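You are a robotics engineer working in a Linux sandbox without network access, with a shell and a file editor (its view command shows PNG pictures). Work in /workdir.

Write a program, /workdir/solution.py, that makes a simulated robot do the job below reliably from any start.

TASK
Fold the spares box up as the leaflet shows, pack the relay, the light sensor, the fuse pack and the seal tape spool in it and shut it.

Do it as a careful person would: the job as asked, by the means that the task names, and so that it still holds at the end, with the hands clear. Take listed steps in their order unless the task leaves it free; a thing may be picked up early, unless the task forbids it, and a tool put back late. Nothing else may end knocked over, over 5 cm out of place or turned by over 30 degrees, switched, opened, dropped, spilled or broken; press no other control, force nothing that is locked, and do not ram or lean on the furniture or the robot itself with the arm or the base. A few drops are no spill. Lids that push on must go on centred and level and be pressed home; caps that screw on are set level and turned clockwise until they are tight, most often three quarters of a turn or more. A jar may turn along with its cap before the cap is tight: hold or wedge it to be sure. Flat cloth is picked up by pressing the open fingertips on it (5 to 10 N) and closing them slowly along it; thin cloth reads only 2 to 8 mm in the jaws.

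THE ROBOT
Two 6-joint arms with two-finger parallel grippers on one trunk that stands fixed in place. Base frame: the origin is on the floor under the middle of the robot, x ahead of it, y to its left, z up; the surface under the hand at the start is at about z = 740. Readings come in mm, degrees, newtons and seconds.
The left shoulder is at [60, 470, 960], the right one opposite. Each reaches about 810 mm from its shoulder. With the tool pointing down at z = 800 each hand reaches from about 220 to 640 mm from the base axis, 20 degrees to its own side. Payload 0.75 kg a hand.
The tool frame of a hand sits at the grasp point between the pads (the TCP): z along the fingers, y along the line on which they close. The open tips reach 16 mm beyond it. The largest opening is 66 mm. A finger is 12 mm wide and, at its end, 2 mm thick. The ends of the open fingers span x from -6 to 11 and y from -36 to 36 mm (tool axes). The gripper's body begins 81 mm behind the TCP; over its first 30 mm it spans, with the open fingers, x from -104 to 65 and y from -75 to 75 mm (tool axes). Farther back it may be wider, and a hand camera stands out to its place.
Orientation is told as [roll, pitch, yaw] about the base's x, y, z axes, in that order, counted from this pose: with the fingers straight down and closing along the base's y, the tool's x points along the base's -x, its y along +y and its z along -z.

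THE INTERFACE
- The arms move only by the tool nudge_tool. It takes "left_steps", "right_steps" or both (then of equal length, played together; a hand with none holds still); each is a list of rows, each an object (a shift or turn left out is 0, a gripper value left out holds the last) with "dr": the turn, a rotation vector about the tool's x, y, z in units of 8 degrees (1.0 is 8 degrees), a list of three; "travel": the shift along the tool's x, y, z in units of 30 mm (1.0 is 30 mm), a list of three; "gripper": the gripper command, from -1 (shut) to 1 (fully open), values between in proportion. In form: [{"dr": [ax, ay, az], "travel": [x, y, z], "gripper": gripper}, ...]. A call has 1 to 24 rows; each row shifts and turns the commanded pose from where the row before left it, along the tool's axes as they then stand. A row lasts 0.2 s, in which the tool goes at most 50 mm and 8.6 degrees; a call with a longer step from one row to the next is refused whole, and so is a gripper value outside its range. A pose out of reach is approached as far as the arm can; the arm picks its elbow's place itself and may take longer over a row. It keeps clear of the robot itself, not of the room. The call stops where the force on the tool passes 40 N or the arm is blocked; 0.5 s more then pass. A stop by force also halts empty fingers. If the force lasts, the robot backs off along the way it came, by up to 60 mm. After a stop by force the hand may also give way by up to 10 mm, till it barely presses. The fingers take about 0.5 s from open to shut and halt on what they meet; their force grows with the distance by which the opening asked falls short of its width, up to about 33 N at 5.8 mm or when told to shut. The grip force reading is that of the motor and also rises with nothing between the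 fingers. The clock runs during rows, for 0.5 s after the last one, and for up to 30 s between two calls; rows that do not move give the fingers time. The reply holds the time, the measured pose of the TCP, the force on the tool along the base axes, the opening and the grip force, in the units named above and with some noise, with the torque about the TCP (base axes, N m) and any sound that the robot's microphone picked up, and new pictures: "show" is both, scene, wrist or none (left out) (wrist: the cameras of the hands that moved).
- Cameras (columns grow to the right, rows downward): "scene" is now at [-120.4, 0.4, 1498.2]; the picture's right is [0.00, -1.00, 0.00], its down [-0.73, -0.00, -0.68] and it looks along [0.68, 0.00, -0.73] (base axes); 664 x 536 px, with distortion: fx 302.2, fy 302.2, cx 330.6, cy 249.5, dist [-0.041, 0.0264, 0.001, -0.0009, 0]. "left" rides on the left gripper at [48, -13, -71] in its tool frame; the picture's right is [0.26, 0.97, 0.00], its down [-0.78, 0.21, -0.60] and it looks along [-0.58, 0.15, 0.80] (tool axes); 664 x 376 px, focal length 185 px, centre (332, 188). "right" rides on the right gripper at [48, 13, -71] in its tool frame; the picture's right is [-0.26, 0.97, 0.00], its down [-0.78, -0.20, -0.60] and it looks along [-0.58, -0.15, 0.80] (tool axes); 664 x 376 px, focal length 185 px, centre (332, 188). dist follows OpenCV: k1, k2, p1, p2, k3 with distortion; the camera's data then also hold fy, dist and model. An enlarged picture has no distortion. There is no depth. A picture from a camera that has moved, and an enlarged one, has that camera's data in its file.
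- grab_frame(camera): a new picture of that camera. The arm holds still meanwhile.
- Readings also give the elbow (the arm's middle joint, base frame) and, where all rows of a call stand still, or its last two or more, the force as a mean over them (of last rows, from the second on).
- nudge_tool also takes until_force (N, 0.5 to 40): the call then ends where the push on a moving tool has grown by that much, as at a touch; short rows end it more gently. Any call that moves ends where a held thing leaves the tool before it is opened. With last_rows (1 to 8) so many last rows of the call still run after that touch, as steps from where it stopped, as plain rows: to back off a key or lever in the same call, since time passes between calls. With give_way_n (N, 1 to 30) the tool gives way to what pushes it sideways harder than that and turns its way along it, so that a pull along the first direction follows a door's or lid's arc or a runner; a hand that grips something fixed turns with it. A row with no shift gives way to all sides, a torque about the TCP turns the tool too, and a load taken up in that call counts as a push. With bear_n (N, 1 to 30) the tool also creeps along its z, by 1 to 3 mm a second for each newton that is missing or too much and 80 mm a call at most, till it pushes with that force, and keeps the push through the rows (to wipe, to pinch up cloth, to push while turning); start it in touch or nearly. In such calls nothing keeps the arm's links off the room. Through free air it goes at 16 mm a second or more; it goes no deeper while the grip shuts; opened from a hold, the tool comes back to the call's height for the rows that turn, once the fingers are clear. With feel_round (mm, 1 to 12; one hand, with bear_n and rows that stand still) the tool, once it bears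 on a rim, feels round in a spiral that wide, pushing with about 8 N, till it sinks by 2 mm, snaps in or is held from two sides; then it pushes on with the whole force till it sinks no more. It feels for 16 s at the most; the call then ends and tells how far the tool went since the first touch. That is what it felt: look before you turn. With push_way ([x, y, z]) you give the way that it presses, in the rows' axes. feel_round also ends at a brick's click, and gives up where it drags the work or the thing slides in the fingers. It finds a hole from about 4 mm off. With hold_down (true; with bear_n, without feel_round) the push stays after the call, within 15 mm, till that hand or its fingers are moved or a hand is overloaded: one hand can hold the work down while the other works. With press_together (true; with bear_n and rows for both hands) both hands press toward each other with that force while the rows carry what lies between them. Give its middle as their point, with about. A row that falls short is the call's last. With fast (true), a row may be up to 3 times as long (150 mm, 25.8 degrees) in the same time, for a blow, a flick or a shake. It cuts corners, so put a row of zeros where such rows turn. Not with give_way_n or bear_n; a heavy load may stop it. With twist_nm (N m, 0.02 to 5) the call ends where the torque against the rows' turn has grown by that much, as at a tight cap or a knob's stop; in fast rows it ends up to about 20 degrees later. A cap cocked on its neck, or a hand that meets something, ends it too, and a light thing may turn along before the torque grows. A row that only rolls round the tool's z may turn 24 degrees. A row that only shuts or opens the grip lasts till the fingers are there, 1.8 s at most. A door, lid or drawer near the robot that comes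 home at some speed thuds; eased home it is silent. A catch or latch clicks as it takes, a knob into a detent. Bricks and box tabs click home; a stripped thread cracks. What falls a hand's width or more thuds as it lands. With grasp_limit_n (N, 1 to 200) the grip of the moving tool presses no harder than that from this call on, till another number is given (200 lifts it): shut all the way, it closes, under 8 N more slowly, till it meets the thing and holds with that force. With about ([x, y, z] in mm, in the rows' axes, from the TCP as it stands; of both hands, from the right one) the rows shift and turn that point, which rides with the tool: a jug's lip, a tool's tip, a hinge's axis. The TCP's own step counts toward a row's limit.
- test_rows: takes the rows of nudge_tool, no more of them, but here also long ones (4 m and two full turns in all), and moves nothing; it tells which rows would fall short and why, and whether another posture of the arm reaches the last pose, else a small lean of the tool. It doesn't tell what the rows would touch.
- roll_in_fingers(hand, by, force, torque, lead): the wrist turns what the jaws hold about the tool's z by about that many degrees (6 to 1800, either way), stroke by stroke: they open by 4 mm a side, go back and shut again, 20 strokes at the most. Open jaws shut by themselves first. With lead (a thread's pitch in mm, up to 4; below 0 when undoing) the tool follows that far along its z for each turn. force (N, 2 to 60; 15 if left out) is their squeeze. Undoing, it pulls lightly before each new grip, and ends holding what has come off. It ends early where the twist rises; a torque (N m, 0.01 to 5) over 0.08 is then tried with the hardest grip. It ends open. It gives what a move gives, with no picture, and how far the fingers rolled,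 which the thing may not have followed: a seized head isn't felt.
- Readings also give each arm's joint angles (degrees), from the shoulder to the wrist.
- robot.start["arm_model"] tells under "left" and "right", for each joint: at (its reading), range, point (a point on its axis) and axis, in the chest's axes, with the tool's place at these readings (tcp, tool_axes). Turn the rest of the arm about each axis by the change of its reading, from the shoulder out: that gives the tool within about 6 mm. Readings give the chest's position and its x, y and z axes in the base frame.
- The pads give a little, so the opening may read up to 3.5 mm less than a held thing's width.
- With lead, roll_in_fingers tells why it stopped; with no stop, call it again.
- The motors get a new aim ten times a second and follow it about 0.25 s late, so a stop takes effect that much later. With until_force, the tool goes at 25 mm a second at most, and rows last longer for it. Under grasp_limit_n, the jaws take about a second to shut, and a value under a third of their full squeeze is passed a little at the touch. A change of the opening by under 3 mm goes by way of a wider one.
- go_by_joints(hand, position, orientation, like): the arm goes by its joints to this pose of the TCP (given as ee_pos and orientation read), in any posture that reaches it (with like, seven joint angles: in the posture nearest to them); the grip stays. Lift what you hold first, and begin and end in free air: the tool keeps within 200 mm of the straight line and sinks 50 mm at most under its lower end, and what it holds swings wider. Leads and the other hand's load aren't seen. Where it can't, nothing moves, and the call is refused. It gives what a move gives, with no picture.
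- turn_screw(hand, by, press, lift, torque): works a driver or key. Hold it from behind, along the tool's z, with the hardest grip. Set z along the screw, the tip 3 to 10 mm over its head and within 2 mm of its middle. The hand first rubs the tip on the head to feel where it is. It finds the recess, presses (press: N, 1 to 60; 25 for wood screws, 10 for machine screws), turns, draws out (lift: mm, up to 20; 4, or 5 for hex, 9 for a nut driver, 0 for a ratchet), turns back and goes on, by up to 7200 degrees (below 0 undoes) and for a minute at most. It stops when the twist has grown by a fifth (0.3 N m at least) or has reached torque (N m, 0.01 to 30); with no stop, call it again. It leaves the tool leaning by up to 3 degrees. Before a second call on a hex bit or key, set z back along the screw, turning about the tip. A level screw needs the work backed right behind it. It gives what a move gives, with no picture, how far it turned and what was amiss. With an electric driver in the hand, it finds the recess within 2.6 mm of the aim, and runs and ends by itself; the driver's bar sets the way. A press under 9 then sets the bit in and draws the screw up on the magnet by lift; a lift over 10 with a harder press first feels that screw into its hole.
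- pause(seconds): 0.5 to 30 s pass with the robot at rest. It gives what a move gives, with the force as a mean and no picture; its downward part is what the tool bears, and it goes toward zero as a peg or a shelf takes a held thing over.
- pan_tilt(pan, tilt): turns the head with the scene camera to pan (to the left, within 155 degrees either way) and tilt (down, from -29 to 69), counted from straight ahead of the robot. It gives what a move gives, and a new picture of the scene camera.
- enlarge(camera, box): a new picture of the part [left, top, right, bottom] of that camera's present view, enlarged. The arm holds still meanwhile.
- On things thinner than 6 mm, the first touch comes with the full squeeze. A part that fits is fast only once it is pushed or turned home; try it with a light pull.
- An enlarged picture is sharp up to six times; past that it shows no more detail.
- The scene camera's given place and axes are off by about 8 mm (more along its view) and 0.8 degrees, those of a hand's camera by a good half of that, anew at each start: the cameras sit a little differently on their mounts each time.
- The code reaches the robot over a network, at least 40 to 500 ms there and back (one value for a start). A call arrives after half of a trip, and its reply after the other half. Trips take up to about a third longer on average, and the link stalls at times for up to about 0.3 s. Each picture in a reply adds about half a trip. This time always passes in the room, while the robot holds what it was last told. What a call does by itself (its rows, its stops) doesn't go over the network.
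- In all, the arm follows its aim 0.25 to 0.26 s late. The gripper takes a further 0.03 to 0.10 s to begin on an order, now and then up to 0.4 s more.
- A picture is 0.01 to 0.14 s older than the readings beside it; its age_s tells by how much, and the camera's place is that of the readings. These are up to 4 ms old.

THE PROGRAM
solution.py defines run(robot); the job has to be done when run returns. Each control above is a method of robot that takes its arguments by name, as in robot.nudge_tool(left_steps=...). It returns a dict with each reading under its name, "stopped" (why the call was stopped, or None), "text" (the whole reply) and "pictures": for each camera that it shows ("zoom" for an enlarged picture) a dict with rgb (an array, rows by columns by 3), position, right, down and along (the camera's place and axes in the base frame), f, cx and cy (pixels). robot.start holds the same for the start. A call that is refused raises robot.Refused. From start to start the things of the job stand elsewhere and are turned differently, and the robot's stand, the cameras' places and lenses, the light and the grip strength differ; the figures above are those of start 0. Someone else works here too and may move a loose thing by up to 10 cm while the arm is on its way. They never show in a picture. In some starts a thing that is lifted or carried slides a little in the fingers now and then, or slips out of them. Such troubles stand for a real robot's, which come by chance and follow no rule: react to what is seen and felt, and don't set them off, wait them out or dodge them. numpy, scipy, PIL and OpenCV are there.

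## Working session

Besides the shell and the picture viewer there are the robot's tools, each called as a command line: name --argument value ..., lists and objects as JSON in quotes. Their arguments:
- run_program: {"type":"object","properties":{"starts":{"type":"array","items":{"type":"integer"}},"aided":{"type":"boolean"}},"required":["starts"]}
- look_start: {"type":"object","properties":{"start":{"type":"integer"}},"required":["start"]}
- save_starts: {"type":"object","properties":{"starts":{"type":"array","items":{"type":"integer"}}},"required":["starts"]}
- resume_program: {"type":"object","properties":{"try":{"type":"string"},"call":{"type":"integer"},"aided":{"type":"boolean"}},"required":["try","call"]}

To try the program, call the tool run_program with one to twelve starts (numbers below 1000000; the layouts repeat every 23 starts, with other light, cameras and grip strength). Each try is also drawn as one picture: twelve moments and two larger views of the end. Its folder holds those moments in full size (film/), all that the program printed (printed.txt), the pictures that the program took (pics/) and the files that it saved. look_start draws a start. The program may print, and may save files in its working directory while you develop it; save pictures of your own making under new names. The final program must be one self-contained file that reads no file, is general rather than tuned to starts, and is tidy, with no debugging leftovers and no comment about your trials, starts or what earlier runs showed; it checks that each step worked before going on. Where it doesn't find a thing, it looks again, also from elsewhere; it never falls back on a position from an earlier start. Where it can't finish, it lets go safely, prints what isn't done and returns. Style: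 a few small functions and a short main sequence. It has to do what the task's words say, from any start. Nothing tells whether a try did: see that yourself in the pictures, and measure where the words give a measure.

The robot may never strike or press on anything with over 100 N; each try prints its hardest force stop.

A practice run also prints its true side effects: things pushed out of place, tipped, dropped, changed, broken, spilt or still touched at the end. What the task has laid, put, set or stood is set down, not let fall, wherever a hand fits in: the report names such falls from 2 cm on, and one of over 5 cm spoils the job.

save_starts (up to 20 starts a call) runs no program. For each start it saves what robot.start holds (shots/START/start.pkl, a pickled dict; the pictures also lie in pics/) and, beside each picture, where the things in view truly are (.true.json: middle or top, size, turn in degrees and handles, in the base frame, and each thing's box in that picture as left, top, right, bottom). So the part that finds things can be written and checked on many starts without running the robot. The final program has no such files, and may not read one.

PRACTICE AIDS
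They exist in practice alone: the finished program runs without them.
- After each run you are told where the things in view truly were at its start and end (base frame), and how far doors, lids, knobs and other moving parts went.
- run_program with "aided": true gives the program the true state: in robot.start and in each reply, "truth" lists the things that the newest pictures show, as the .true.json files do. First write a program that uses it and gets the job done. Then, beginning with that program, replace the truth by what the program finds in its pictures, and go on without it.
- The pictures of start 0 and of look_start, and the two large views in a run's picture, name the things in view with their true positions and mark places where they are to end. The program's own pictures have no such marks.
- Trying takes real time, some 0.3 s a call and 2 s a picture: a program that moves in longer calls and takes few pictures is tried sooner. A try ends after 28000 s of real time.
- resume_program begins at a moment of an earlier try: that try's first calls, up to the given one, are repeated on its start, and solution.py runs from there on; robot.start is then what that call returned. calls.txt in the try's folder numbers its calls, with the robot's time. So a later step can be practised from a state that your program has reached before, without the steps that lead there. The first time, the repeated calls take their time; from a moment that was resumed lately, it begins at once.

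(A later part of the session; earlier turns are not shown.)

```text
545 calls 939 s

start 4: the program ran to its end; ended at 1036 s after 568 calls; force stops 0; side effects: none; picture: runs/072_start4/film.png
truly, at the start (base frame, mm): spares box middle [431.0, -57.0, 741.0], turned 143.0 degrees; relay middle [568.0, 263.0, 750.0], turned 136.0 degrees; spares box inside top [430.0, -58.0, 743.0], turned 143.0 degrees; light sensor middle [529.0, 327.0, 749.0], turned -22.0 degrees; fuse pack middle [594.0, -271.0, 749.0], turned 169.0 degrees; seal tape spool middle [383.0, -414.0, 748.0], turned -24.0 degrees; spares box right front ear middle [402.0, 88.0, 741.0], turned to -0.0 degrees (shut 90.0, open 0.0); spares box left lid wing middle [397.0, -268.0, 741.0], turned to 0.0 degrees (shut 90.0, open 0.0); spares box lid middle [319.0, -205.0, 741.0], turned to -0.0 degrees (shut 90.0, open 0.0); spares box left back ear middle [462.0, -199.0, 741.0], turned to 0.0 degrees (shut 90.0, open 0.0); spares box right side middle [343.0, 10.0, 741.0], turned to 0.0 degrees (shut 90.0, open 0.0); spares box back wall middle [374.0, -133.0, 741.0], turned to -0.0 degrees (shut 90.0, open 0.0); spares box lid flap middle [267.0, -274.0, 741.0], turned to 0.0 degrees (shut 90.0, open 0.0); spares box front wall middle [489.0, 20.0, 741.0], turned to -0.0 degrees (shut 90.0, open 0.0); spares box left side middle [520.0, -124.0, 741.0], turned to 0.0 degrees (shut 90.0, open 0.0); spares box wall top middle [506.0, 41.0, 741.0], turned to -0.0 degrees (shut 90.0, open 0.0)
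truly, at the end (base frame, mm): spares box middle [400.0, -9.0, 741.0], turned 179.0 degrees; relay middle [404.0, 26.0, 753.0], turned 92.0 degrees; spares box inside top [400.0, -11.0, 743.0], turned 179.0 degrees; light sensor middle [447.0, 12.0, 752.0], turned -92.0 degrees; fuse pack middle [362.0, 27.0, 752.0], turned -90.0 degrees; seal tape spool middle [398.0, -23.0, 751.0], turned 6.0 degrees; spares box lid flap middle [399.0, -88.0, 912.0], turned to 78.8 degrees (shut 90.0, open 0.0); spares box lid middle [399.0, -111.0, 843.0], turned to 45.5 degrees (shut 90.0, open 0.0); spares box right lid wing middle [320.0, -92.0, 845.0], turned to 98.2 degrees (shut 90.0, open 0.0); spares box left lid wing middle [477.0, -94.0, 845.0], turned to 102.4 degrees (shut 90.0, open 0.0); spares box wall top middle [401.0, 59.0, 789.0], turned to 91.2 degrees (shut 90.0, open 0.0); spares box right back ear middle [339.0, -77.0, 766.0], turned to 88.8 degrees (shut 90.0, open 0.0); spares box back wall middle [399.0, -97.0, 759.0], turned to 47.0 degrees (shut 90.0, open 0.0); spares box front wall middle [401.0, 63.0, 766.0], turned to 89.4 degrees (shut 90.0, open 0.0); spares box inner wall middle [401.0, 56.0, 766.0], turned to 88.0 degrees (shut 90.0, open 0.0); spares box left back ear middle [459.0, -77.0, 766.0], turned to 91.5 degrees (shut 90.0, open 0.0)
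truly, parts that move: spares box right front ear turns from 90 (shut) to 0 (open) degrees: -0 at the start, -74.2 to 164.2 on the way, 89.6 at the end; spares box left lid wing turns from 90 (shut) to 0 (open) degrees: 0 at the start, 0 to 172 on the way, 102.4 at the end; spares box lid turns from 90 (shut) to 0 (open) degrees: -0 at the start, -4.1 to 87.2 on the way, 45.5 at the end; spares box left back ear turns from 90 (shut) to 0 (open) degrees: 0 at the start, -60.8 to 165.3 on the way, 91.5 at the end; spares box right side turns from 90 (shut) to 0 (open) degrees: 0 at the start, 0 to 160.1 on the way, 89.3 at the end; spares box back wall turns from 90 (shut) to 0 (open) degrees: -0 at the start, -1.2 to 90.7 on the way, 47 at the end; spares box lid flap turns from 90 (shut) to 0 (open) degrees: 0 at the start, 0 to 138.1 on the way, 78.8 at the end; spares box front wall turns from 90 (shut) to 0 (open) degrees: -0 at the start, -0 to 91.3 on the way, 89.4 at the end

90 sliding box: |w-1.6 e1,-1,0 F-10,-1,9 ns:90 |up e1,-1,0 F-13,-3,0 fs:20 ffe:-30
130 turning in near front ear: nfe:96
155 turning in far front ear: ffe:97
176 turning in near back ear: ffe:92 nbe:97
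199 turning in far back ear: nfe:93
220 raising front wall: moved5 fw:16
239 locking front wall: |over e-2,-2,1 F1,0,5 fbe:97 ffe:90 fs:89 fw:88 iw:48 nfe:90 wt:87 |pinch8 e7,-1,-2 F3,-1,5 fw:90 iw:110 wt:70 |loose8.4/17 e4,-1,-2 F0,1,1 [ 263 heard: click, click] |top e1,0,1 F2,3,34 iw:97 wt:84 tilt1 |open e1,0,-1 F2,3,34 iw:87 wt:92 tilt1 ERR[-2.3 -0.7 0.7] moved4
269 packing relay:
283 packing light sensor: ERR[-2.4 0. 0.4]
298 packing fuse pack: moved5
313 packing seal tape spool:
328 folding near wing:
328 sliding box: ERR[-3.6 -0.8 1.2] ERR[-2.9 -0.5 0.2] moved8 ERR[-2. -0.6 -0.1] |w-0.3 e-1,-1,-1 F12,2,10 |up e-4,1,-1 F15,3,-2 nw:20 ERR[-2.2 -1. 0.3] moved4 nw:98
371 folding far wing: ERR[-2.1 -0.8 0.3] |w-0.8 e1,2,0 F-10,2,8 |up e1,1,-3 F-15,1,-3 fw:16
402 folding flap: |w-0.4 e2,0,0 F0,13,11 fw:103 iw:88 |up e2,-1,-2 F2,14,-2 fl:17 fl:79
431 raising back wall:
431 sliding box: ERR[-3.7 -0.5 0.6] ERR[-5.2 -0.9 1.7] moved7 ERR[-5.6 -1.4 0.3] moved15 bw:17 iw:91 nw:96 wt:88
459 shutting lid:
459 sliding box: ERR[-6.6 -2.9 0.5] ERR[-5.9 -1.4 -0.1] moved19 [sliding the box: not yet] ERR[-6.8 -1.6 0.2] ERR[-6. -1.1 -0.2] moved20 [sliding the box: not yet] ERR[-6.9 -1.8 0.1] ERR[-6.1 -1.2 0.2] moved19 [sliding the box: not yet] ERR[-6.9 -1.3 0.5] ERR[-6.2 -1.6 -0.6] moved14 ERR[-7.1 -2.2 -0.2] |over B-8,1,0 e-2,3,-2 F4,9,5 iw:96 li:57 nw:100 wt:85 moved28 bw:89 nw:98 |ready B0,-1,-1 e3,-1,-3 F2,2,3 bw:91 li:67 |in B-1,-1,-1 e-3,-5,-4 F3,-5,0 fl:114 |down B-2,1,-1 e1,1,-5 F2,3,5 bw:87 fl:116 li:82 |F e-3,-5,-6 F1,-2,-1 |out B-2,1,-1 e2,2,-6 F2,3,4 fl:91 li:87 |shut B-5,-3,-1 e-1,-2,5 F5,6,17 bw:91 fl:95 li:84 ERR[ -5.3 -10.5 0.2] li?28/48 fl?86/79 fl:79 li:48 nbe:89 [shutting the lid: not yet]
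522 sliding box: ERR[ -5.8 -10.9 0.2] ERR[ -0.2 -15.4 -0.3] moved23 [sliding the box: not yet] ERR[ -6.8 -15.2 -0.3] moved7 ERR[ -1.2 -20.5 -1.5] moved30 [sliding the box: not yet] ERR[ -0.8 -21.2 -1.4] ERR[ -0.5 -24.7 -2.8] moved45 [sliding the box: not yet] ERR[ 0.5 -25.9 -2.4] [sliding the box: the jaws have missed the wall] ERR[ 0.2 -24.9 -2.8] [sliding the box: not yet] ERR[ 0.8 -26.1 -2.2] [sliding the box: the jaws have missed the wall] ERR[ -0.5 -24.8 -2.4] moved6 [sliding the box: not yet] [Not done: sliding the box, and the steps after it.]
568 calls 1035 s

start 5: the program ran to its end; ended at 954 s after 541 calls; force stops 0; side effects: none; picture: runs/072_start5/film.png
truly, at the start (base frame, mm): spares box middle [423.0, 49.0, 741.0], turned 173.0 degrees; relay middle [259.0, 255.0, 750.0], turned 104.0 degrees; spares box inside top [423.0, 47.0, 743.0], turned 173.0 degrees; light sensor middle [550.0, 319.0, 749.0], turned -127.0 degrees; fuse pack middle [306.0, -318.0, 749.0], turned 38.0 degrees; seal tape spool middle [436.0, -391.0, 748.0], turned -22.0 degrees; spares box right lid wing middle [301.0, -127.0, 741.0], turned to 0.0 degrees (shut 90.0, open 0.0); spares box right front ear middle [325.0, 159.0, 741.0], turned to -0.0 degrees (shut 90.0, open 0.0); spares box lid middle [401.0, -136.0, 741.0], turned to -0.0 degrees (shut 90.0, open 0.0); spares box right back ear middle [302.0, -32.0, 741.0], turned to 0.0 degrees (shut 90.0, open 0.0); spares box right side middle [313.0, 62.0, 741.0], turned to 0.0 degrees (shut 90.0, open 0.0); spares box back wall middle [412.0, -46.0, 741.0], turned to -0.0 degrees (shut 90.0, open 0.0); spares box lid flap middle [390.0, -221.0, 741.0], turned to 0.0 degrees (shut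 90.0, open 0.0); spares box front wall middle [435.0, 144.0, 741.0], turned to -0.0 degrees (shut 90.0, open 0.0); spares box wall top middle [438.0, 171.0, 741.0], turned to -0.0 degrees (shut 90.0, open 0.0); spares box inner wall middle [442.0, 198.0, 741.0], turned to 0.0 degrees (shut 90.0, open 0.0)
truly, at the end (base frame, mm): spares box middle [403.0, -1.0, 741.0], turned 179.0 degrees; relay middle [401.0, 31.0, 753.0], turned 89.0 degrees; spares box inside top [403.0, -3.0, 743.0], turned 179.0 degrees; light sensor middle [447.0, 29.0, 752.0], turned 88.0 degrees; fuse pack middle [362.0, 35.0, 752.0], turned 90.0 degrees; seal tape spool middle [400.0, -19.0, 751.0], turned 5.0 degrees; spares box lid flap middle [401.0, -85.0, 913.0], turned to 78.2 degrees (shut 90.0, open 0.0); spares box right lid wing middle [321.0, -85.0, 845.0], turned to 96.5 degrees (shut 90.0, open 0.0); spares box lid middle [401.0, -105.0, 843.0], turned to 45.0 degrees (shut 90.0, open 0.0); spares box left lid wing middle [479.0, -89.0, 845.0], turned to 102.4 degrees (shut 90.0, open 0.0); spares box wall top middle [404.0, 67.0, 790.0], turned to 89.0 degrees (shut 90.0, open 0.0); spares box right back ear middle [342.0, -69.0, 766.0], turned to 89.3 degrees (shut 90.0, open 0.0); spares box front wall middle [404.0, 70.0, 766.0], turned to 89.4 degrees (shut 90.0, open 0.0); spares box back wall middle [401.0, -90.0, 759.0], turned to 46.1 degrees (shut 90.0, open 0.0); spares box inner wall middle [404.0, 63.0, 766.0], turned to 90.1 degrees (shut 90.0, open 0.0); spares box left back ear middle [461.0, -71.0, 766.0], turned to 90.6 degrees (shut 90.0, open 0.0)
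truly, parts that move: spares box right lid wing turns from 90 (shut) to 0 (open) degrees: 0 at the start, 0 to 163.3 on the way, 96.5 at the end; spares box right front ear turns from 90 (shut) to 0 (open) degrees: -0 at the start, -72.5 to 163.9 on the way, 89.6 at the end; spares box lid turns from 90 (shut) to 0 (open) degrees: -0 at the start, -3.4 to 87.5 on the way, 45 at the end; spares box right back ear turns from 90 (shut) to 0 (open) degrees: 0 at the start, -76.7 to 164.6 on the way, 89.3 at the end; spares box right side turns from 90 (shut) to 0 (open) degrees: 0 at the start, 0 to 160.3 on the way, 89.2 at the end; spares box back wall turns from 90 (shut) to 0 (open) degrees: -0 at the start, -0.9 to 90.6 on the way, 46.1 at the end; spares box lid flap turns from 90 (shut) to 0 (open) degrees: 0 at the start, 0 to 137.6 on the way, 78.2 at the end; spares box front wall turns from 90 (shut) to 0 (open) degrees: -0 at the start, -0 to 91.3 on the way, 89.4 at the end
0 finding blank: 16/16 16/16 [429.4 52.2 -97.2] off[ 6.4 3.2 -0.2] edge226
58 folding near side: |w-0.3 e0,0,-1 F13,0,9 |up e-2,-2,-1 F14,-3,-1 ns:21 nbe:-43 nfe:-41 ns:95
91 folding far side:
91 sliding box: |w-1.6 e1,-2,0 F-10,-2,9 ns:90 |up e0,-2,-3 F-16,-1,-2 fs:16 ffe:-30
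131 turning in near front ear: nfe:96
153 turning in far front ear: ffe:96 ns:88
174 turning in near back ear: ffe:93 nbe:96
197 turning in far back ear: nfe:93
220 raising front wall: moved4 fw:16
239 locking front wall: |over e-2,-1,-1 F-1,3,3 fbe:95 ffe:90 fs:90 fw:88 iw:44 nfe:90 ns:90 wt:93 |pinch8 e6,-1,-1 F1,-1,4 fw:90 iw:110 wt:71 |loose8.4/18 e3,0,-1 F-1,2,2 [ 263 heard: click, click] |top e0,1,0 F1,5,33 iw:97 wt:83 tilt1 |open e1,1,0 F1,4,33 iw:87 wt:92 tilt1 ERR[-2.4 0.4 0.7]
269 packing relay:
283 packing light sensor: ERR[-2.1 -0. 0.1]
298 packing fuse pack:
313 packing seal tape spool:
328 folding near wing:
328 sliding box: ERR[-4.8 -0. 1.3] moved5 moved7 |w0.1 e-2,0,0 F12,1,11 |up e-6,2,0 F14,3,-1 nw:21 moved5 nw:97
371 folding far wing: |w0.2 e0,2,0 F-11,4,6 |up e0,1,-3 F-15,1,-3 fw:17
401 folding flap: |w0.4 e0,1,-1 F2,14,12 fw:103 |up e1,0,0 F2,15,0 fl:21 fl:78
429 raising back wall:
429 sliding box: ERR[-3.4 -0.1 1.2] moved5 moved5 ERR[-2.6 0.1 0.6] moved4 ERR[-5.5 -0.3 0.1] moved12 bw:17 iw:92 wt:88
457 shutting lid:
457 sliding box: ERR[-6.4 -1.6 0.4] ERR[-5.3 -0.1 -0.4] moved14 ERR[-5.8 -0.8 -0.2] |over B-5,1,0 e-5,4,-1 F3,6,4 iw:94 li:57 nw:102 moved21 bw:89 nw:97 wt:86 |ready B1,0,0 e1,-1,-2 F2,2,2 bw:91 li:67 |in B0,0,0 e-2,-5,-4 F3,-5,1 fl:115 |down B-1,1,0 e0,1,-3 F2,4,5 li:82 |F e-2,-5,-6 F1,-3,-1 |out B-1,1,0 e1,2,-6 F3,3,4 fl:91 li:88 |shut B-4,-3,0 e-3,-3,5 F5,7,18 fl:95 li:84 ERR[-5. -5.8 0.3] li?26/48 fl?85/78 fl:78 li:48 nbe:89 [shutting the lid: not yet]
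493 sliding box: ERR[-5.5 -6.2 0.3] ERR[ -5.8 -16.4 -0.5] moved25 [sliding the box: not yet] ERR[ -6.2 -16.8 -0.4] ERR[ -3.6 -22.2 -3.2] moved36 [sliding the box: not yet] ERR[ -6.4 -25.2 0.2] moved10 [sliding the box: the jaws have missed the wall] ERR[ -4.1 -22.3 -3.3] moved11 [sliding the box: not yet] ERR[ -6.8 -25.4 0.1] moved10 [sliding the box: the jaws have missed the wall] ERR[ -4.1 -22.1 -3.5] moved10 [sliding the box: not yet] ERR[ -6.8 -25.4 -0. ] moved10 ERR[ -6.8 -25.4 -0.3] [sliding the box: the jaws have missed the wall] ERR[ -3.7 -23.8 -4.2] moved8 [sliding the box: not yet] [Not done: sliding the box, and the steps after it.]
541 calls 954 s

start 6: the program ran to its end; ended at 1007 s after 533 calls; force stops 0; side effects: none; picture: runs/072_start6/film.png
truly, at the start (base frame, mm): spares box middle [439.0, -125.0, 741.0], turned 156.0 degrees; relay middle [328.0, 253.0, 750.0], turned 129.0 degrees; spares box inside top [439.0, -127.0, 743.0], turned 156.0 degrees; light sensor middle [509.0, 300.0, 749.0], turned 53.0 degrees; fuse pack middle [642.0, -409.0, 749.0], turned -171.0 degrees; seal tape spool middle [527.0, -374.0, 748.0], turned -13.0 degrees; spares box back wall middle [400.0, -213.0, 741.0], turned to -0.0 degrees (shut 90.0, open 0.0); spares box left back ear middle [501.0, -258.0, 741.0], turned to 0.0 degrees (shut 90.0, open 0.0); spares box lid middle [363.0, -295.0, 741.0], turned to -0.0 degrees (shut 90.0, open 0.0); spares box left lid wing middle [453.0, -339.0, 741.0], turned to 0.0 degrees (shut 90.0, open 0.0); spares box left side middle [540.0, -171.0, 741.0], turned to 0.0 degrees (shut 90.0, open 0.0); spares box right back ear middle [300.0, -167.0, 741.0], turned to 0.0 degrees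 (shut 90.0, open 0.0); spares box right lid wing middle [270.0, -257.0, 741.0], turned to 0.0 degrees (shut 90.0, open 0.0); spares box right side middle [339.0, -80.0, 741.0], turned to 0.0 degrees (shut 90.0, open 0.0); spares box lid flap middle [327.0, -374.0, 741.0], turned to 0.0 degrees (shut 90.0, open 0.0); spares box front wall middle [479.0, -38.0, 741.0], turned to -0.0 degrees (shut 90.0, open 0.0)
truly, at the end (base frame, mm): spares box middle [402.0, 14.0, 741.0], turned -172.0 degrees; spares box inside top [402.0, 12.0, 743.0], turned -172.0 degrees; light sensor middle [443.0, 50.0, 752.0], turned -84.0 degrees; spares box wall top middle [392.0, 82.0, 790.0], turned to 88.9 degrees (shut 90.0, open 0.0); spares box front wall middle [392.0, 85.0, 766.0], turned to 89.4 degrees (shut 90.0, open 0.0); spares box lid flap middle [393.0, 74.0, 770.0], turned to 87.5 degrees (shut 90.0, open 0.0); spares box inner wall middle [393.0, 78.0, 766.0], turned to 90.3 degrees (shut 90.0, open 0.0); spares box right back ear middle [352.0, -61.0, 766.0], turned to 91.8 degrees (shut 90.0, open 0.0); spares box back wall middle [412.0, -58.0, 766.0], turned to 87.6 degrees (shut 90.0, open 0.0); spares box lid middle [403.0, 7.0, 790.0], turned to 92.2 degrees (shut 90.0, open 0.0); spares box right lid wing middle [323.0, -1.0, 772.0], turned to 97.4 degrees (shut 90.0, open 0.0); spares box right side middle [316.0, 2.0, 766.0], turned to 89.8 degrees (shut 90.0, open 0.0); spares box left lid wing middle [480.0, 21.0, 772.0], turned to 102.6 degrees (shut 90.0, open 0.0); spares box left side middle [488.0, 26.0, 766.0], turned to 89.6 degrees (shut 90.0, open 0.0)
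truly, parts that move: spares box back wall turns from 90 (shut) to 0 (open) degrees: -0 at the start, -0.7 to 90.7 on the way, 87.6 at the end; spares box left back ear turns from 90 (shut) to 0 (open) degrees: 0 at the start, -55.2 to 163.4 on the way, 94.2 at the end; spares box lid turns from 90 (shut) to 0 (open) degrees: -0 at the start, -1.4 to 92.4 on the way, 92.2 at the end; spares box left lid wing turns from 90 (shut) to 0 (open) degrees: 0 at the start, 0 to 172 on the way, 102.6 at the end; spares box left side turns from 90 (shut) to 0 (open) degrees: 0 at the start, 0 to 155 on the way, 89.6 at the end; spares box right back ear turns from 90 (shut) to 0 (open) degrees: 0 at the start, -75.7 to 167.2 on the way, 91.8 at the end; spares box right lid wing turns from 90 (shut) to 0 (open) degrees: 0 at the start, 0 to 164.5 on the way, 97.4 at the end; spares box right side turns from 90 (shut) to 0 (open) degrees: 0 at the start, 0 to 159.9 on the way, 89.8 at the end
0 finding blank: 18/18 18/18 [ 437.1 -129.9 -114.6] off[-1.9 -4.9 -0.6] edge222
64 folding far side: |w-0.2 e1,2,-1 F-12,0,5 |up e0,2,-3 F-14,3,-2 fs:16 moved4 fbe:-29 fs:92
96 folding near side:
96 sliding box: |w-0.1 e-3,0,0 F12,-2,11 ffe:-32 fs:90 |up e-5,0,3 F13,-1,0 ns:24 nbe:-43 nfe:-40 ns:95
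140 turning in near front ear:
140 sliding box: nfe:97
172 turning in far front ear: ffe:96
196 turning in near back ear: ERR[1.8 1.2 0.4] ERR[1.4 1.4 0.4] ffe:92 nbe:98
219 turning in far back ear: ERR[1.4 1.5 0.4] ERR[1.5 1.6 0.4] nfe:91
240 raising front wall: ERR[1.4 1.5 0.4] moved5 fw:16
259 locking front wall: |over e-3,-1,1 F0,1,4 fbe:95 ffe:90 fw:88 iw:44 nfe:90 ns:90 wt:91 |pinch9 e7,-1,-5 F1,0,0 fw:90 iw:110 wt:70 |loose8.9/6 e3,-2,-5 F-1,1,-1 [ 282 heard: click, click] |top e1,-1,0 F0,3,32 iw:91 wt:90 |open e1,-1,0 F1,3,32 iw:88 moved5 wt:92
288 packing relay:
301 packing light sensor:
316 packing fuse pack: moved8
331 packing seal tape spool:
346 folding near wing:
346 sliding box: moved15 ERR[2. 1.1 0.1] |w0.3 e-3,1,0 F11,0,8 |up e-6,2,-1 F15,5,-1 nw:19 ERR[2.3 0.6 0.6] moved4 nw:98
390 folding far wing: ERR[2.6 0.6 0.4] ERR[3.2 0.5 0.4] |w0.4 e0,1,-1 F-13,2,7 |up e0,2,-3 F-16,1,-2 fw:16 ERR[ 2.5 0.5 -0.3]
421 folding flap:
421 sliding box: moved6 ERR[2.3 0.3 0.1] moved10 ERR[2.3 0.3 0. ] ERR[ 2.8 1.1 -0. ] |w0.8 e1,0,-1 F0,13,10 fw:103 iw:90 |up e2,0,-1 F1,16,-2 fl:19 ERR[ 2.1 1.3 -0. ] fl:79 wt:89
460 raising back wall:
460 sliding box: moved5 ERR[1.8 1.3 0.6] moved5 ERR[-1.9 1.4 1.8] moved6 moved12 bw:16 iw:93 wt:86
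488 shutting lid:
488 sliding box: ERR[-2.7 0.9 1.2] moved10 ERR[-3. 0.7 0.6] |over B-4,2,1 e-2,4,-2 F2,7,3 iw:95 li:58 nw:100 moved24 bw:89 nw:98 wt:84 |ready B2,1,0 e2,-1,-4 F2,3,3 bw:91 li:69 |in B1,2,0 e-2,-5,-4 F3,-5,1 fl:113 |down B-1,4,0 e0,1,-5 F3,3,5 fl:110 li:84 |F e-2,-4,-5 F1,-4,0 |out B-1,5,0 e1,1,-7 F1,2,2 fl:90 li:88 |shut B-1,4,0 e1,1,-6 F4,6,11 fl:88 li:92 ERR[-3.3 0.3 0.2] li?86/92 fl?83/88 bw:88 nbe:92
524 pressing lid home: ERR[-3.4 0.3 0.2] |home B-3,1,0 e1,-1,0 F0,-1,30 fl:86 iw:90 wt:90 ERR[-3.5 0.3 0.2] li?87/92 fl?82/88 [The box is folded, packed and shut.]
533 calls 992 s

start 7: the program ran to its end; ended at 959 s after 512 calls; force stops 0; side effects: none; picture: runs/072_start7/film.png
truly, at the start (base frame, mm): spares box middle [415.0, -57.0, 741.0], turned -163.0 degrees; relay middle [479.0, 344.0, 750.0], turned -91.0 degrees; spares box inside top [415.0, -59.0, 743.0], turned -163.0 degrees; light sensor middle [326.0, 323.0, 749.0], turned -82.0 degrees; fuse pack middle [364.0, -365.0, 749.0], turned 154.0 degrees; seal tape spool middle [501.0, -415.0, 748.0], turned -161.0 degrees; spares box inner wall middle [371.0, 86.0, 741.0], turned to 0.0 degrees (shut 90.0, open 0.0); spares box wall top middle [379.0, 61.0, 741.0], turned to -0.0 degrees (shut 90.0, open 0.0); spares box front wall middle [387.0, 34.0, 741.0], turned to -0.0 degrees (shut 90.0, open 0.0); spares box right front ear middle [281.0, 4.0, 741.0], turned to -0.0 degrees (shut 90.0, open 0.0); spares box right back ear middle [337.0, -181.0, 741.0], turned to 0.0 degrees (shut 90.0, open 0.0); spares box right side middle [309.0, -90.0, 741.0], turned to 0.0 degrees (shut 90.0, open 0.0); spares box left front ear middle [492.0, 68.0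, 741.0], turned to -0.0 degrees (shut 90.0, open 0.0); spares box back wall middle [443.0, -149.0, 741.0], turned to -0.0 degrees (shut 90.0, open 0.0); spares box right lid wing middle [375.0, -267.0, 741.0], turned to 0.0 degrees (shut 90.0, open 0.0); spares box lid middle [470.0, -235.0, 741.0], turned to -0.0 degrees (shut 90.0, open 0.0)
truly, at the end (base frame, mm): spares box middle [397.0, 6.0, 741.0], turned -172.0 degrees; spares box inside top [397.0, 4.0, 743.0], turned -172.0 degrees; light sensor middle [436.0, 39.0, 752.0], turned -83.0 degrees; fuse pack middle [350.0, 24.0, 752.0], turned 98.0 degrees; seal tape spool middle [400.0, -13.0, 751.0], turned -62.0 degrees; spares box wall top middle [387.0, 74.0, 790.0], turned to 89.3 degrees (shut 90.0, open 0.0); spares box front wall middle [386.0, 77.0, 766.0], turned to 89.4 degrees (shut 90.0, open 0.0); spares box right front ear middle [330.0, 65.0, 766.0], turned to 89.6 degrees (shut 90.0, open 0.0); spares box right back ear middle [348.0, -70.0, 766.0], turned to 91.4 degrees (shut 90.0, open 0.0); spares box lid flap middle [388.0, 65.0, 770.0], turned to 87.4 degrees (shut 90.0, open 0.0); spares box inner wall middle [387.0, 70.0, 766.0], turned to 89.9 degrees (shut 90.0, open 0.0); spares box back wall middle [407.0, -66.0, 766.0], turned to 87.5 degrees (shut 90.0, open 0.0); spares box lid middle [398.0, -1.0, 790.0], turned to 92.2 degrees (shut 90.0, open 0.0); spares box right lid wing middle [318.0, -10.0, 772.0], turned to 97.3 degrees (shut 90.0, open 0.0); spares box left back ear middle [466.0, -53.0, 766.0], turned to 90.9 degrees (shut 90.0, open 0.0); spares box right side middle [311.0, -7.0, 766.0], turned to 89.7 degrees (shut 90.0, open 0.0)
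truly, parts that move: spares box inner wall turns from 90 (shut) to 0 (open) degrees: 0 at the start, 0 to 109.3 on the way, 89.9 at the end; spares box wall top turns from 90 (shut) to 0 (open) degrees: -0 at the start, -0 to 96.3 on the way, 89.3 at the end; spares box front wall turns from 90 (shut) to 0 (open) degrees: -0 at the start, -0 to 91.3 on the way, 89.4 at the end; spares box right front ear turns from 90 (shut) to 0 (open) degrees: -0 at the start, -72.2 to 161.9 on the way, 89.6 at the end; spares box right back ear turns from 90 (shut) to 0 (open) degrees: 0 at the start, -76.1 to 165.1 on the way, 91.4 at the end; spares box right side turns from 90 (shut) to 0 (open) degrees: 0 at the start, 0 to 160.1 on the way, 89.7 at the end; spares box left front ear turns from 90 (shut) to 0 (open) degrees: -0 at the start, -28.2 to 165 on the way, 89.6 at the end; spares box back wall turns from 90 (shut) to 0 (open) degrees: -0 at the start, -0.6 to 88.1 on the way, 87.5 at the end
0 finding blank: 15/15 15/15 [418.6 -56.2 -72.9] off[3.6 0.8 0.1] edge226
55 folding far side: |w-1.4 e3,-1,0 F-12,-3,9 |up e2,0,-3 F-15,-1,-2 fs:17 [folding the far side: refused: row 1 steps farther than a row can; nothing moved] moved6 fbe:-12 ffe:-12
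88 folding near side:
88 sliding box: |w0.8 e1,1,-1 F13,0,9 fs:87 |up e-2,-1,1 F14,-2,-1 ns:22 nbe:-43 nfe:-41 ns:95
129 turning in near front ear:
129 sliding box: nfe:95
163 turning in far front ear: ffe:96 ns:88
184 turning in near back ear: ffe:93 nbe:97
208 turning in far back ear: nfe:91
230 raising front wall: moved5 fw:16
249 locking front wall: |over e-2,-2,-1 F-2,1,4 fbe:95 ffe:89 fw:87 iw:54 ns:90 wt:84 |pinch8 e5,0,-2 F1,1,4 fw:90 iw:109 wt:71 |loose9.2/7 e2,-1,-2 F-1,1,0 nfe:90 [ 272 heard: click, click] |top e0,0,3 F1,5,33 fs:89 iw:92 wt:89 |open e0,0,2 F1,4,33 iw:87 wt:92 wt?89/93 moved6
278 packing relay:
292 packing light sensor:
307 packing fuse pack:
307 sliding box: ERR[-2.2 0.3 0.6]
332 packing seal tape spool:
347 folding near wing:
347 sliding box: moved6 |w2.2 e-1,-1,-1 F12,2,12 iw:89 |up e-3,-1,-1 F15,3,-1 nw:20 nw:98 wt:90
389 folding far wing: |w1.2 e1,0,0 F-11,2,7 |up e1,0,-1 F-15,1,-2 fw:19
420 folding flap: |w1.5 e1,0,0 F0,13,14 fw:103 |up e1,-1,0 F2,16,-1 fl:19 fl:78
448 raising back wall:
448 sliding box: moved4 ERR[-3.7 -0.4 0.2] moved14 bw:17 iw:92 wt:87
476 shutting lid: ERR[-6.3 -0.4 0.8] |over B-4,3,-1 e-5,6,0 F3,7,3 li:58 nw:104 moved19 bw:88 nw:97 |ready B0,0,0 e2,-1,-3 F2,2,2 li:69 |in B-2,2,0 e-3,-4,-4 F2,-4,2 fl:108 li:71 |down B-2,5,0 e-1,2,-4 F2,4,4 fl:104 li:84 |F e-3,-4,-5 F1,-3,0 |out B-2,5,0 e0,2,-7 F1,1,1 fl:90 li:90 |shut B-2,4,0 e0,1,-5 F4,5,12 li:92 ERR[-7.1 -1.1 0.3] li?86/92 fl?77/88 fl:88 nbe:92
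503 pressing lid home: ERR[-6.7 -1. 0.2] |home B-7,0,0 e2,0,-1 F1,-2,30 fl:86 iw:90 wt:90 ERR[-7.2 -0.7 0.4] li?87/92 fl?78/87 [The box is folded, packed and shut.]
512 calls 947 s

start 8: the program ran to its end; ended at 1104 s after 522 calls; force stops 0; side effects: none; picture: runs/072_start8/film.png
truly, at the start (base frame, mm): spares box middle [437.0, 13.0, 741.0], turned 144.0 degrees; relay middle [442.0, 285.0, 750.0], turned -103.0 degrees; spares box inside top [436.0, 11.0, 743.0], turned 144.0 degrees; light sensor middle [508.0, 362.0, 749.0], turned 4.0 degrees; fuse pack middle [405.0, -330.0, 749.0], turned -114.0 degrees; seal tape spool middle [586.0, -300.0, 748.0], turned -44.0 degrees; spares box right side middle [347.0, 77.0, 741.0], turned to 0.0 degrees (shut 90.0, open 0.0); spares box right front ear middle [403.0, 156.0, 741.0], turned to -0.0 degrees (shut 90.0, open 0.0); spares box right lid wing middle [245.0, -83.0, 741.0], turned to 0.0 degrees (shut 90.0, open 0.0); spares box lid middle [329.0, -139.0, 741.0], turned to -0.0 degrees (shut 90.0, open 0.0); spares box lid flap middle [279.0, -209.0, 741.0], turned to 0.0 degrees (shut 90.0, open 0.0); spares box right back ear middle [292.0, -1.0, 741.0], turned to 0.0 degrees (shut 90.0, open 0.0); spares box back wall middle [381.0, -65.0, 741.0], turned to -0.0 degrees (shut 90.0, open 0.0); spares box front wall middle [492.0, 91.0, 741.0], turned to -0.0 degrees (shut 90.0, open 0.0); spares box wall top middle [508.0, 113.0, 741.0], turned to -0.0 degrees (shut 90.0, open 0.0); spares box left lid wing middle [408.0, -199.0, 741.0], turned to 0.0 degrees (shut 90.0, open 0.0)
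truly, at the end (base frame, mm): spares box middle [403.0, 10.0, 741.0], turned -170.0 degrees; spares box inside top [404.0, 8.0, 743.0], turned -170.0 degrees; light sensor middle [441.0, 47.0, 752.0], turned 101.0 degrees; fuse pack middle [358.0, 35.0, 752.0], turned -82.0 degrees; spares box wall top middle [391.0, 77.0, 789.0], turned to 92.7 degrees (shut 90.0, open 0.0); spares box front wall middle [391.0, 81.0, 766.0], turned to 89.4 degrees (shut 90.0, open 0.0); spares box right front ear middle [335.0, 67.0, 766.0], turned to 89.6 degrees (shut 90.0, open 0.0); spares box lid flap middle [393.0, 69.0, 770.0], turned to 87.3 degrees (shut 90.0, open 0.0); spares box inner wall middle [392.0, 74.0, 766.0], turned to 86.4 degrees (shut 90.0, open 0.0); spares box right back ear middle [357.0, -67.0, 766.0], turned to 91.6 degrees (shut 90.0, open 0.0); spares box back wall middle [416.0, -62.0, 766.0], turned to 87.6 degrees (shut 90.0, open 0.0); spares box lid middle [405.0, 3.0, 790.0], turned to 92.3 degrees (shut 90.0, open 0.0); spares box right lid wing middle [325.0, -8.0, 772.0], turned to 95.3 degrees (shut 90.0, open 0.0); spares box right side middle [318.0, -5.0, 766.0], turned to 89.8 degrees (shut 90.0, open 0.0); spares box left back ear middle [474.0, -46.0, 766.0], turned to 91.3 degrees (shut 90.0, open 0.0); spares box left lid wing middle [481.0, 20.0, 772.0], turned to 102.7 degrees (shut 90.0, open 0.0)
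truly, parts that move: spares box right side turns from 90 (shut) to 0 (open) degrees: 0 at the start, 0 to 160.1 on the way, 89.8 at the end; spares box right front ear turns from 90 (shut) to 0 (open) degrees: -0 at the start, -74.4 to 167.4 on the way, 89.6 at the end; spares box right lid wing turns from 90 (shut) to 0 (open) degrees: 0 at the start, 0 to 159.8 on the way, 95.3 at the end; spares box lid turns from 90 (shut) to 0 (open) degrees: -0 at the start, -1.2 to 92.6 on the way, 92.3 at the end; spares box lid flap turns from 90 (shut) to 0 (open) degrees: 0 at the start, 0 to 137.4 on the way, 87.3 at the end; spares box right back ear turns from 90 (shut) to 0 (open) degrees: 0 at the start, -76.3 to 168.7 on the way, 91.6 at the end; spares box back wall turns from 90 (shut) to 0 (open) degrees: -0 at the start, -1 to 90.7 on the way, 87.6 at the end; spares box front wall turns from 90 (shut) to 0 (open) degrees: -0 at the start, -0.8 to 91.4 on the way, 89.4 at the end
0 finding blank: 16/16 16/16 [ 434.9 12.3 -126.1] off[-2.1 -0.7 -0.1] edge250
58 folding near side: |w-0.1 e-1,-1,-1 F11,1,9 |up e-2,-3,0 F14,-1,-2 ns:20 nbe:-43 nfe:-42 ns:95
89 folding far side:
89 sliding box: |w-0.7 e1,-1,-1 F-10,-1,8 ns:90 |up e1,-1,-1 F-14,-1,-3 fs:18 [folding the far side: refused: row 1 steps farther than a row can; nothing moved] moved7
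132 turning in near front ear: nfe:99
155 turning in far front ear: ffe:97
177 turning in near back ear: ffe:93 nbe:99
200 turning in far back ear: nfe:93
221 raising front wall: moved5 fw:16
240 locking front wall:
240 sliding box: |over e-2,-2,1 F1,0,4 fbe:96 ffe:90 fs:90 fw:89 iw:38 nfe:90 wt:97 |pinch9 e5,-1,-2 F4,-2,6 iw:110 wt:70 |loose8.2/16 e2,-1,-2 F-1,2,0 [ 275 heard: click, click] |top e2,0,-1 F0,0,34 iw:95 wt:86 tilt1 |open e2,0,-1 F0,0,34 iw:87 wt:92 tilt1 ERR[-2.6 -0.1 0.6]
281 packing relay:
295 packing light sensor:
310 packing fuse pack: moved7
325 packing seal tape spool:
340 folding near wing:
340 sliding box: ERR[-4. -0. 1.1] moved5 |w-0.3 e-2,0,-1 F12,0,10 |up e-7,4,-3 F13,2,-1 nw:17 moved7 nw:95
381 folding far wing: ERR[ 2. -0.2 -0.4] |w-2.0 e1,1,-1 F-9,3,8 |up e0,1,-2 F-16,0,-2 fw:18 moved5
411 folding flap: moved4 ERR[ 2.2 0.6 -0.2] |w-0.8 e1,-2,0 F-1,10,8 fw:103 |up e1,-3,1 F1,14,-1 fl:20 fl:79
440 raising back wall:
440 sliding box: moved8 ERR[-4.1 0.1 -0.3] moved15 bw:16 iw:91 wt:88
468 shutting lid:
468 sliding box: ERR[-4.4 0. -0. ] ERR[-4.3 -0.1 0.5] moved15 [sliding the box: not yet] ERR[-4.7 -0.2 0.6] ERR[-4.4 0.3 0. ] moved10 ERR[-4.9 0. 0.3] |over B-6,1,2 e-3,3,-1 F4,8,5 iw:95 li:57 nw:100 wt:86 moved27 bw:89 li:55 nw:95 |ready B1,0,1 e2,-1,-3 F3,3,2 bw:91 li:67 |in B0,1,1 e-3,-5,-4 F1,-6,1 fl:113 |down B-1,6,1 e1,1,-5 F2,4,4 fl:106 li:82 |F e-1,-4,-4 F1,-4,0 |out B-1,6,1 e1,1,-8 F2,3,2 fl:91 li:88 |shut B-1,6,1 e2,1,-8 F3,2,9 fl:88 li:92 ERR[-5.6 -1. -0.4] li?86/92 bw:88 nbe:92
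513 pressing lid home: ERR[-5.6 -1. -0.4] |home B-6,0,0 e0,2,-1 F0,1,31 fl:86 fw:90 iw:87 wt:94 ERR[-4.7 -0.5 -0.3] li?86/92 [The box is folded, packed and shut.]
522 calls 1090 s

start 9: the program ran to its end; ended at 1029 s after 488 calls; force stops 0; side effects: none; picture: runs/072_start9/film.png
truly, at the start (base frame, mm): spares box middle [469.0, 86.0, 741.0], turned 149.0 degrees; relay middle [366.0, 324.0, 750.0], turned 112.0 degrees; spares box inside top [468.0, 84.0, 743.0], turned 149.0 degrees; light sensor middle [654.0, 343.0, 749.0], turned 145.0 degrees; fuse pack middle [595.0, -365.0, 749.0], turned -83.0 degrees; seal tape spool middle [375.0, -349.0, 748.0], turned 9.0 degrees; spares box lid flap middle [329.0, -148.0, 741.0], turned to 0.0 degrees (shut 90.0, open 0.0); spares box left lid wing middle [458.0, -128.0, 741.0], turned to 0.0 degrees (shut 90.0, open 0.0); spares box lid middle [374.0, -74.0, 741.0], turned to 0.0 degrees (shut 90.0, open 0.0); spares box back wall middle [420.0, 4.0, 741.0], turned to -0.0 degrees (shut 90.0, open 0.0); spares box left back ear middle [515.0, -53.0, 741.0], turned to 0.0 degrees (shut 90.0, open 0.0); spares box right lid wing middle [286.0, -25.0, 741.0], turned to 0.0 degrees (shut 90.0, open 0.0); spares box right side middle [374.0, 143.0, 741.0], turned to 0.0 degrees (shut 90.0, open 0.0); spares box right front ear middle [425.0, 226.0, 741.0], turned to -0.0 degrees (shut 90.0, open 0.0); spares box right back ear middle [326.0, 61.0, 741.0], turned to 0.0 degrees (shut 90.0, open 0.0); spares box front wall middle [519.0, 168.0, 741.0], turned to -0.0 degrees (shut 90.0, open 0.0)
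truly, at the end (base frame, mm): spares box middle [393.0, 21.0, 741.0], turned -169.0 degrees; spares box inside top [394.0, 19.0, 743.0], turned -169.0 degrees; light sensor middle [430.0, 53.0, 752.0], turned 108.0 degrees; spares box wall top middle [381.0, 88.0, 789.0], turned to 90.9 degrees (shut 90.0, open 0.0); spares box front wall middle [380.0, 91.0, 766.0], turned to 89.4 degrees (shut 90.0, open 0.0); spares box lid flap middle [382.0, 80.0, 770.0], turned to 87.4 degrees (shut 90.0, open 0.0); spares box right front ear middle [325.0, 77.0, 766.0], turned to 89.6 degrees (shut 90.0, open 0.0); spares box inner wall middle [382.0, 84.0, 766.0], turned to 88.3 degrees (shut 90.0, open 0.0); spares box right back ear middle [347.0, -56.0, 766.0], turned to 91.9 degrees (shut 90.0, open 0.0); spares box lid middle [395.0, 14.0, 790.0], turned to 92.2 degrees (shut 90.0, open 0.0); spares box back wall middle [407.0, -51.0, 766.0], turned to 87.6 degrees (shut 90.0, open 0.0); spares box right lid wing middle [316.0, 2.0, 772.0], turned to 96.7 degrees (shut 90.0, open 0.0); spares box right side middle [308.0, 5.0, 766.0], turned to 89.8 degrees (shut 90.0, open 0.0); spares box left lid wing middle [471.0, 31.0, 772.0], turned to 102.7 degrees (shut 90.0, open 0.0); spares box left side middle [479.0, 37.0, 766.0], turned to 89.7 degrees (shut 90.0, open 0.0)
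truly, parts that move: spares box lid flap turns from 90 (shut) to 0 (open) degrees: 0 at the start, 0 to 137.4 on the way, 87.4 at the end; spares box left lid wing turns from 90 (shut) to 0 (open) degrees: 0 at the start, 0 to 172 on the way, 102.7 at the end; spares box lid turns from 90 (shut) to 0 (open) degrees: 0 at the start, -0.9 to 92.4 on the way, 92.2 at the end; spares box back wall turns from 90 (shut) to 0 (open) degrees: -0 at the start, -0.8 to 90.7 on the way, 87.6 at the end; spares box left back ear turns from 90 (shut) to 0 (open) degrees: 0 at the start, -58.7 to 164.8 on the way, 95.7 at the end; spares box right lid wing turns from 90 (shut) to 0 (open) degrees: 0 at the start, 0 to 162.2 on the way, 96.7 at the end; spares box right side turns from 90 (shut) to 0 (open) degrees: 0 at the start, 0 to 160.7 on the way, 89.8 at the end; spares box right front ear turns from 90 (shut) to 0 (open) degrees: -0 at the start, -77 to 165.3 on the way, 89.6 at the end
0 finding blank: 16/16 16/16 [ 472.4 84.5 -121.2] off[ 3.4 -1.5 -0.2] edge254
58 folding near side: |w0.0 e0,-1,0 F12,1,8 |up e-2,-3,0 F14,-1,0 ns:21 nbe:-44 nfe:-44 ns:96
89 folding far side:
89 sliding box: |w-0.3 e1,-1,0 F-9,-3,8 ns:90 |up e0,-1,-3 F-16,-2,-2 fs:16 ffe:-29
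130 turning in near front ear: nfe:97
152 turning in far front ear: ffe:97
173 turning in near back ear: ffe:92 nbe:98
197 turning in far back ear: nfe:92
218 raising front wall: moved6 fw:15
237 locking front wall: |over e-2,-1,1 F0,1,5 fbe:97 ffe:90 fs:90 fw:88 iw:40 nfe:90 wt:95 |pinch8 e5,0,-1 F1,1,3 fw:90 iw:110 wt:70 |loose8.7/8 e3,-1,-1 F0,2,0 [ 261 heard: click, click] |top e2,-1,0 F0,2,34 iw:89 wt:91 tilt1 |open e2,-1,0 F0,2,34 iw:86 wt:94 tilt2 ERR[-2.4 0.2 0.1] wt?89/94
267 packing relay:
281 packing light sensor:
296 packing fuse pack:
311 packing seal tape spool:
326 folding near wing:
326 sliding box: ERR[-2.1 0.4 0.6] moved9 |w0.8 e-1,0,-1 F14,0,10 iw:87 |up e-4,3,-3 F13,3,-2 nw:18 moved6 nw:97 wt:92
367 folding far wing: |w-0.1 e1,0,0 F-9,3,9 |up e1,0,-2 F-15,1,-2 fw:17
396 folding flap: |w0.3 e2,-1,0 F0,12,10 fw:103 |up e2,-1,-1 F1,14,-2 fl:19 fl:79
424 raising back wall:
424 sliding box: ERR[-4.9 0.4 0.3] moved6 iw:90 wt:89
452 shutting lid: ERR[-4.9 0. 0.3] |over B-3,2,-1 e-6,6,0 F2,7,4 li:58 nw:104 moved25 bw:91 li:52 nw:97 |ready B0,1,0 e3,-1,-2 F3,3,3 li:67 |in B0,0,0 e-2,-4,-4 F2,-5,1 fl:115 |down B-2,3,1 e1,0,-3 F3,3,6 li:81 |F e-1,-4,-4 F1,-4,0 |out B-2,3,1 e2,1,-9 F2,3,2 bw:88 fl:90 li:89 |shut B-2,3,1 e2,1,-6 F2,3,10 bw:91 fl:88 li:92 ERR[-4.9 -1. -0.5] li?87/92 bw:88 nbe:92
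479 pressing lid home: ERR[-4.8 -1. -0.6] |home B-5,0,1 e1,0,0 F1,-2,27 fl:86 iw:88 wt:92 ERR[-5. -1. -0.5] li?87/92 [The box is folded, packed and shut.]
488 calls 1014 s
```

```bash
cd /workdir && cat sel.py; cat ev.py; ls runs/072_start4/ runs/072_start4/pics | head -40; sed -n 283,330p runs/072_start4/calls.txt | cut -c1-150
```

```text
from lk import *
ims=[]
for run,n in eval(sys.argv[1]):
    l=[l for l in looks(run) if l['n']==n][0]; v,rgb=view(l); b=Box(*l['after'])
    ims.append(overlay(v,b,rgb) if len(sys.argv)>4 else rgb)
sheet(ims,int(sys.argv[2]),int(sys.argv[3]))
from lk import *
import multiprocessing as mp
def one(a):
    run,l=a; v,rgb=view(l); b0=Box(*l['before']); T=l['truth']; folds=[[n] if isinstance(n,str) else n for n in l['folds']]
    t=time.time(); b=v.fit_box(b0,folds)
    if b.distance(b0)>30: b=v.fit_box(b,folds)
    e=b.place-T[0]-l['off']; o=''
    if norm(e[:2])>3 or abs(e[2])>1.3: o+=f' ERR{e}'
    o+=''.join(f' {n}:{b.angles[n]:.0f}/{T[1][n]:.0f}' for n in sorted({n for f in folds for n in f}) if n in T[1] and abs(b.angles[n]-T[1][n])>3.5)
    return (f"{run[:3]}.{run[9:]}.{l['n']}{o}" if o else None),time.time()-t,norm(e[:2]),abs(e[2])
if __name__=='__main__':
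    runs=[d[5:] for p in sys.argv[1].split(',') for d in sorted(glob.glob(f'runs/{p}*'))]
    A=[(r,l) for r in runs for l in looks(r+'/') if l['truth'] and np.any(l['off']) and eval(sys.argv[2] if len(sys.argv)>2 else "l['folds']")]
    R=mp.Pool(2).map(one,A); print(' | '.join(r[0] for r in R if r[0])); print(len(R),'looks',np.mean([r[1:] for r in R],0).round(2).tolist())
runs/072_start4/:
calls.txt
film
film.png
looks.pkl
pics
printed.txt
solution.py
states.pkl

runs/072_start4/pics:
000_left.json
000_left.png
000_right.json
000_right.png
000_scene.json
000_scene.png
003_zoom.json
003_zoom.png
004_zoom.json
004_zoom.png
006_zoom.json
006_zoom.png
009_left.json
009_left.png
013_left.json
013_left.png
016_left.json
016_left.png
020_left.json
020_left.png
023_left.json
023_left.png
027_left.json
027_left.png
031_left.json
031_left.png
034_left.json
034_left.png
038_left.json
283 514.7 s enlarge
284 515.2 s enlarge
285 518.1 s go_by_joints
286 519.7 s nudge_tool
287 520.9 s pause
288 521.0 s grab_frame
289 523.1 s nudge_tool
290 524.7 s nudge_tool
291 530.1 s nudge_tool
292 531.4 s nudge_tool
293 534.0 s nudge_tool
294 535.6 s nudge_tool
295 537.2 s nudge_tool
296 539.3 s go_by_joints
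297 539.4 s enlarge
298 540.1 s enlarge
299 540.5 s enlarge
300 543.5 s go_by_joints
301 545.3 s nudge_tool
302 546.4 s pause
303 546.5 s grab_frame
304 548.6 s nudge_tool
305 550.5 s nudge_tool
306 556.0 s nudge_tool
307 559.0 s nudge_tool
308 561.6 s nudge_tool
309 563.0 s nudge_tool
310 564.6 s nudge_tool
311 566.5 s go_by_joints
312 566.6 s enlarge
313 567.4 s enlarge
314 567.9 s enlarge
315 572.0 s go_by_joints
316 573.6 s nudge_tool
317 574.7 s pause
318 574.8 s grab_frame
319 577.0 s nudge_tool
320 578.6 s nudge_tool
321 584.0 s nudge_tool
322 586.4 s nudge_tool
323 589.1 s nudge_tool
324 590.5 s nudge_tool
325 592.1 s nudge_tool
326 594.0 s go_by_joints
327 594.1 s enlarge
328 594.9 s enlarge
329 597.5 s go_by_joints
330 599.3 s nudge_tool
```

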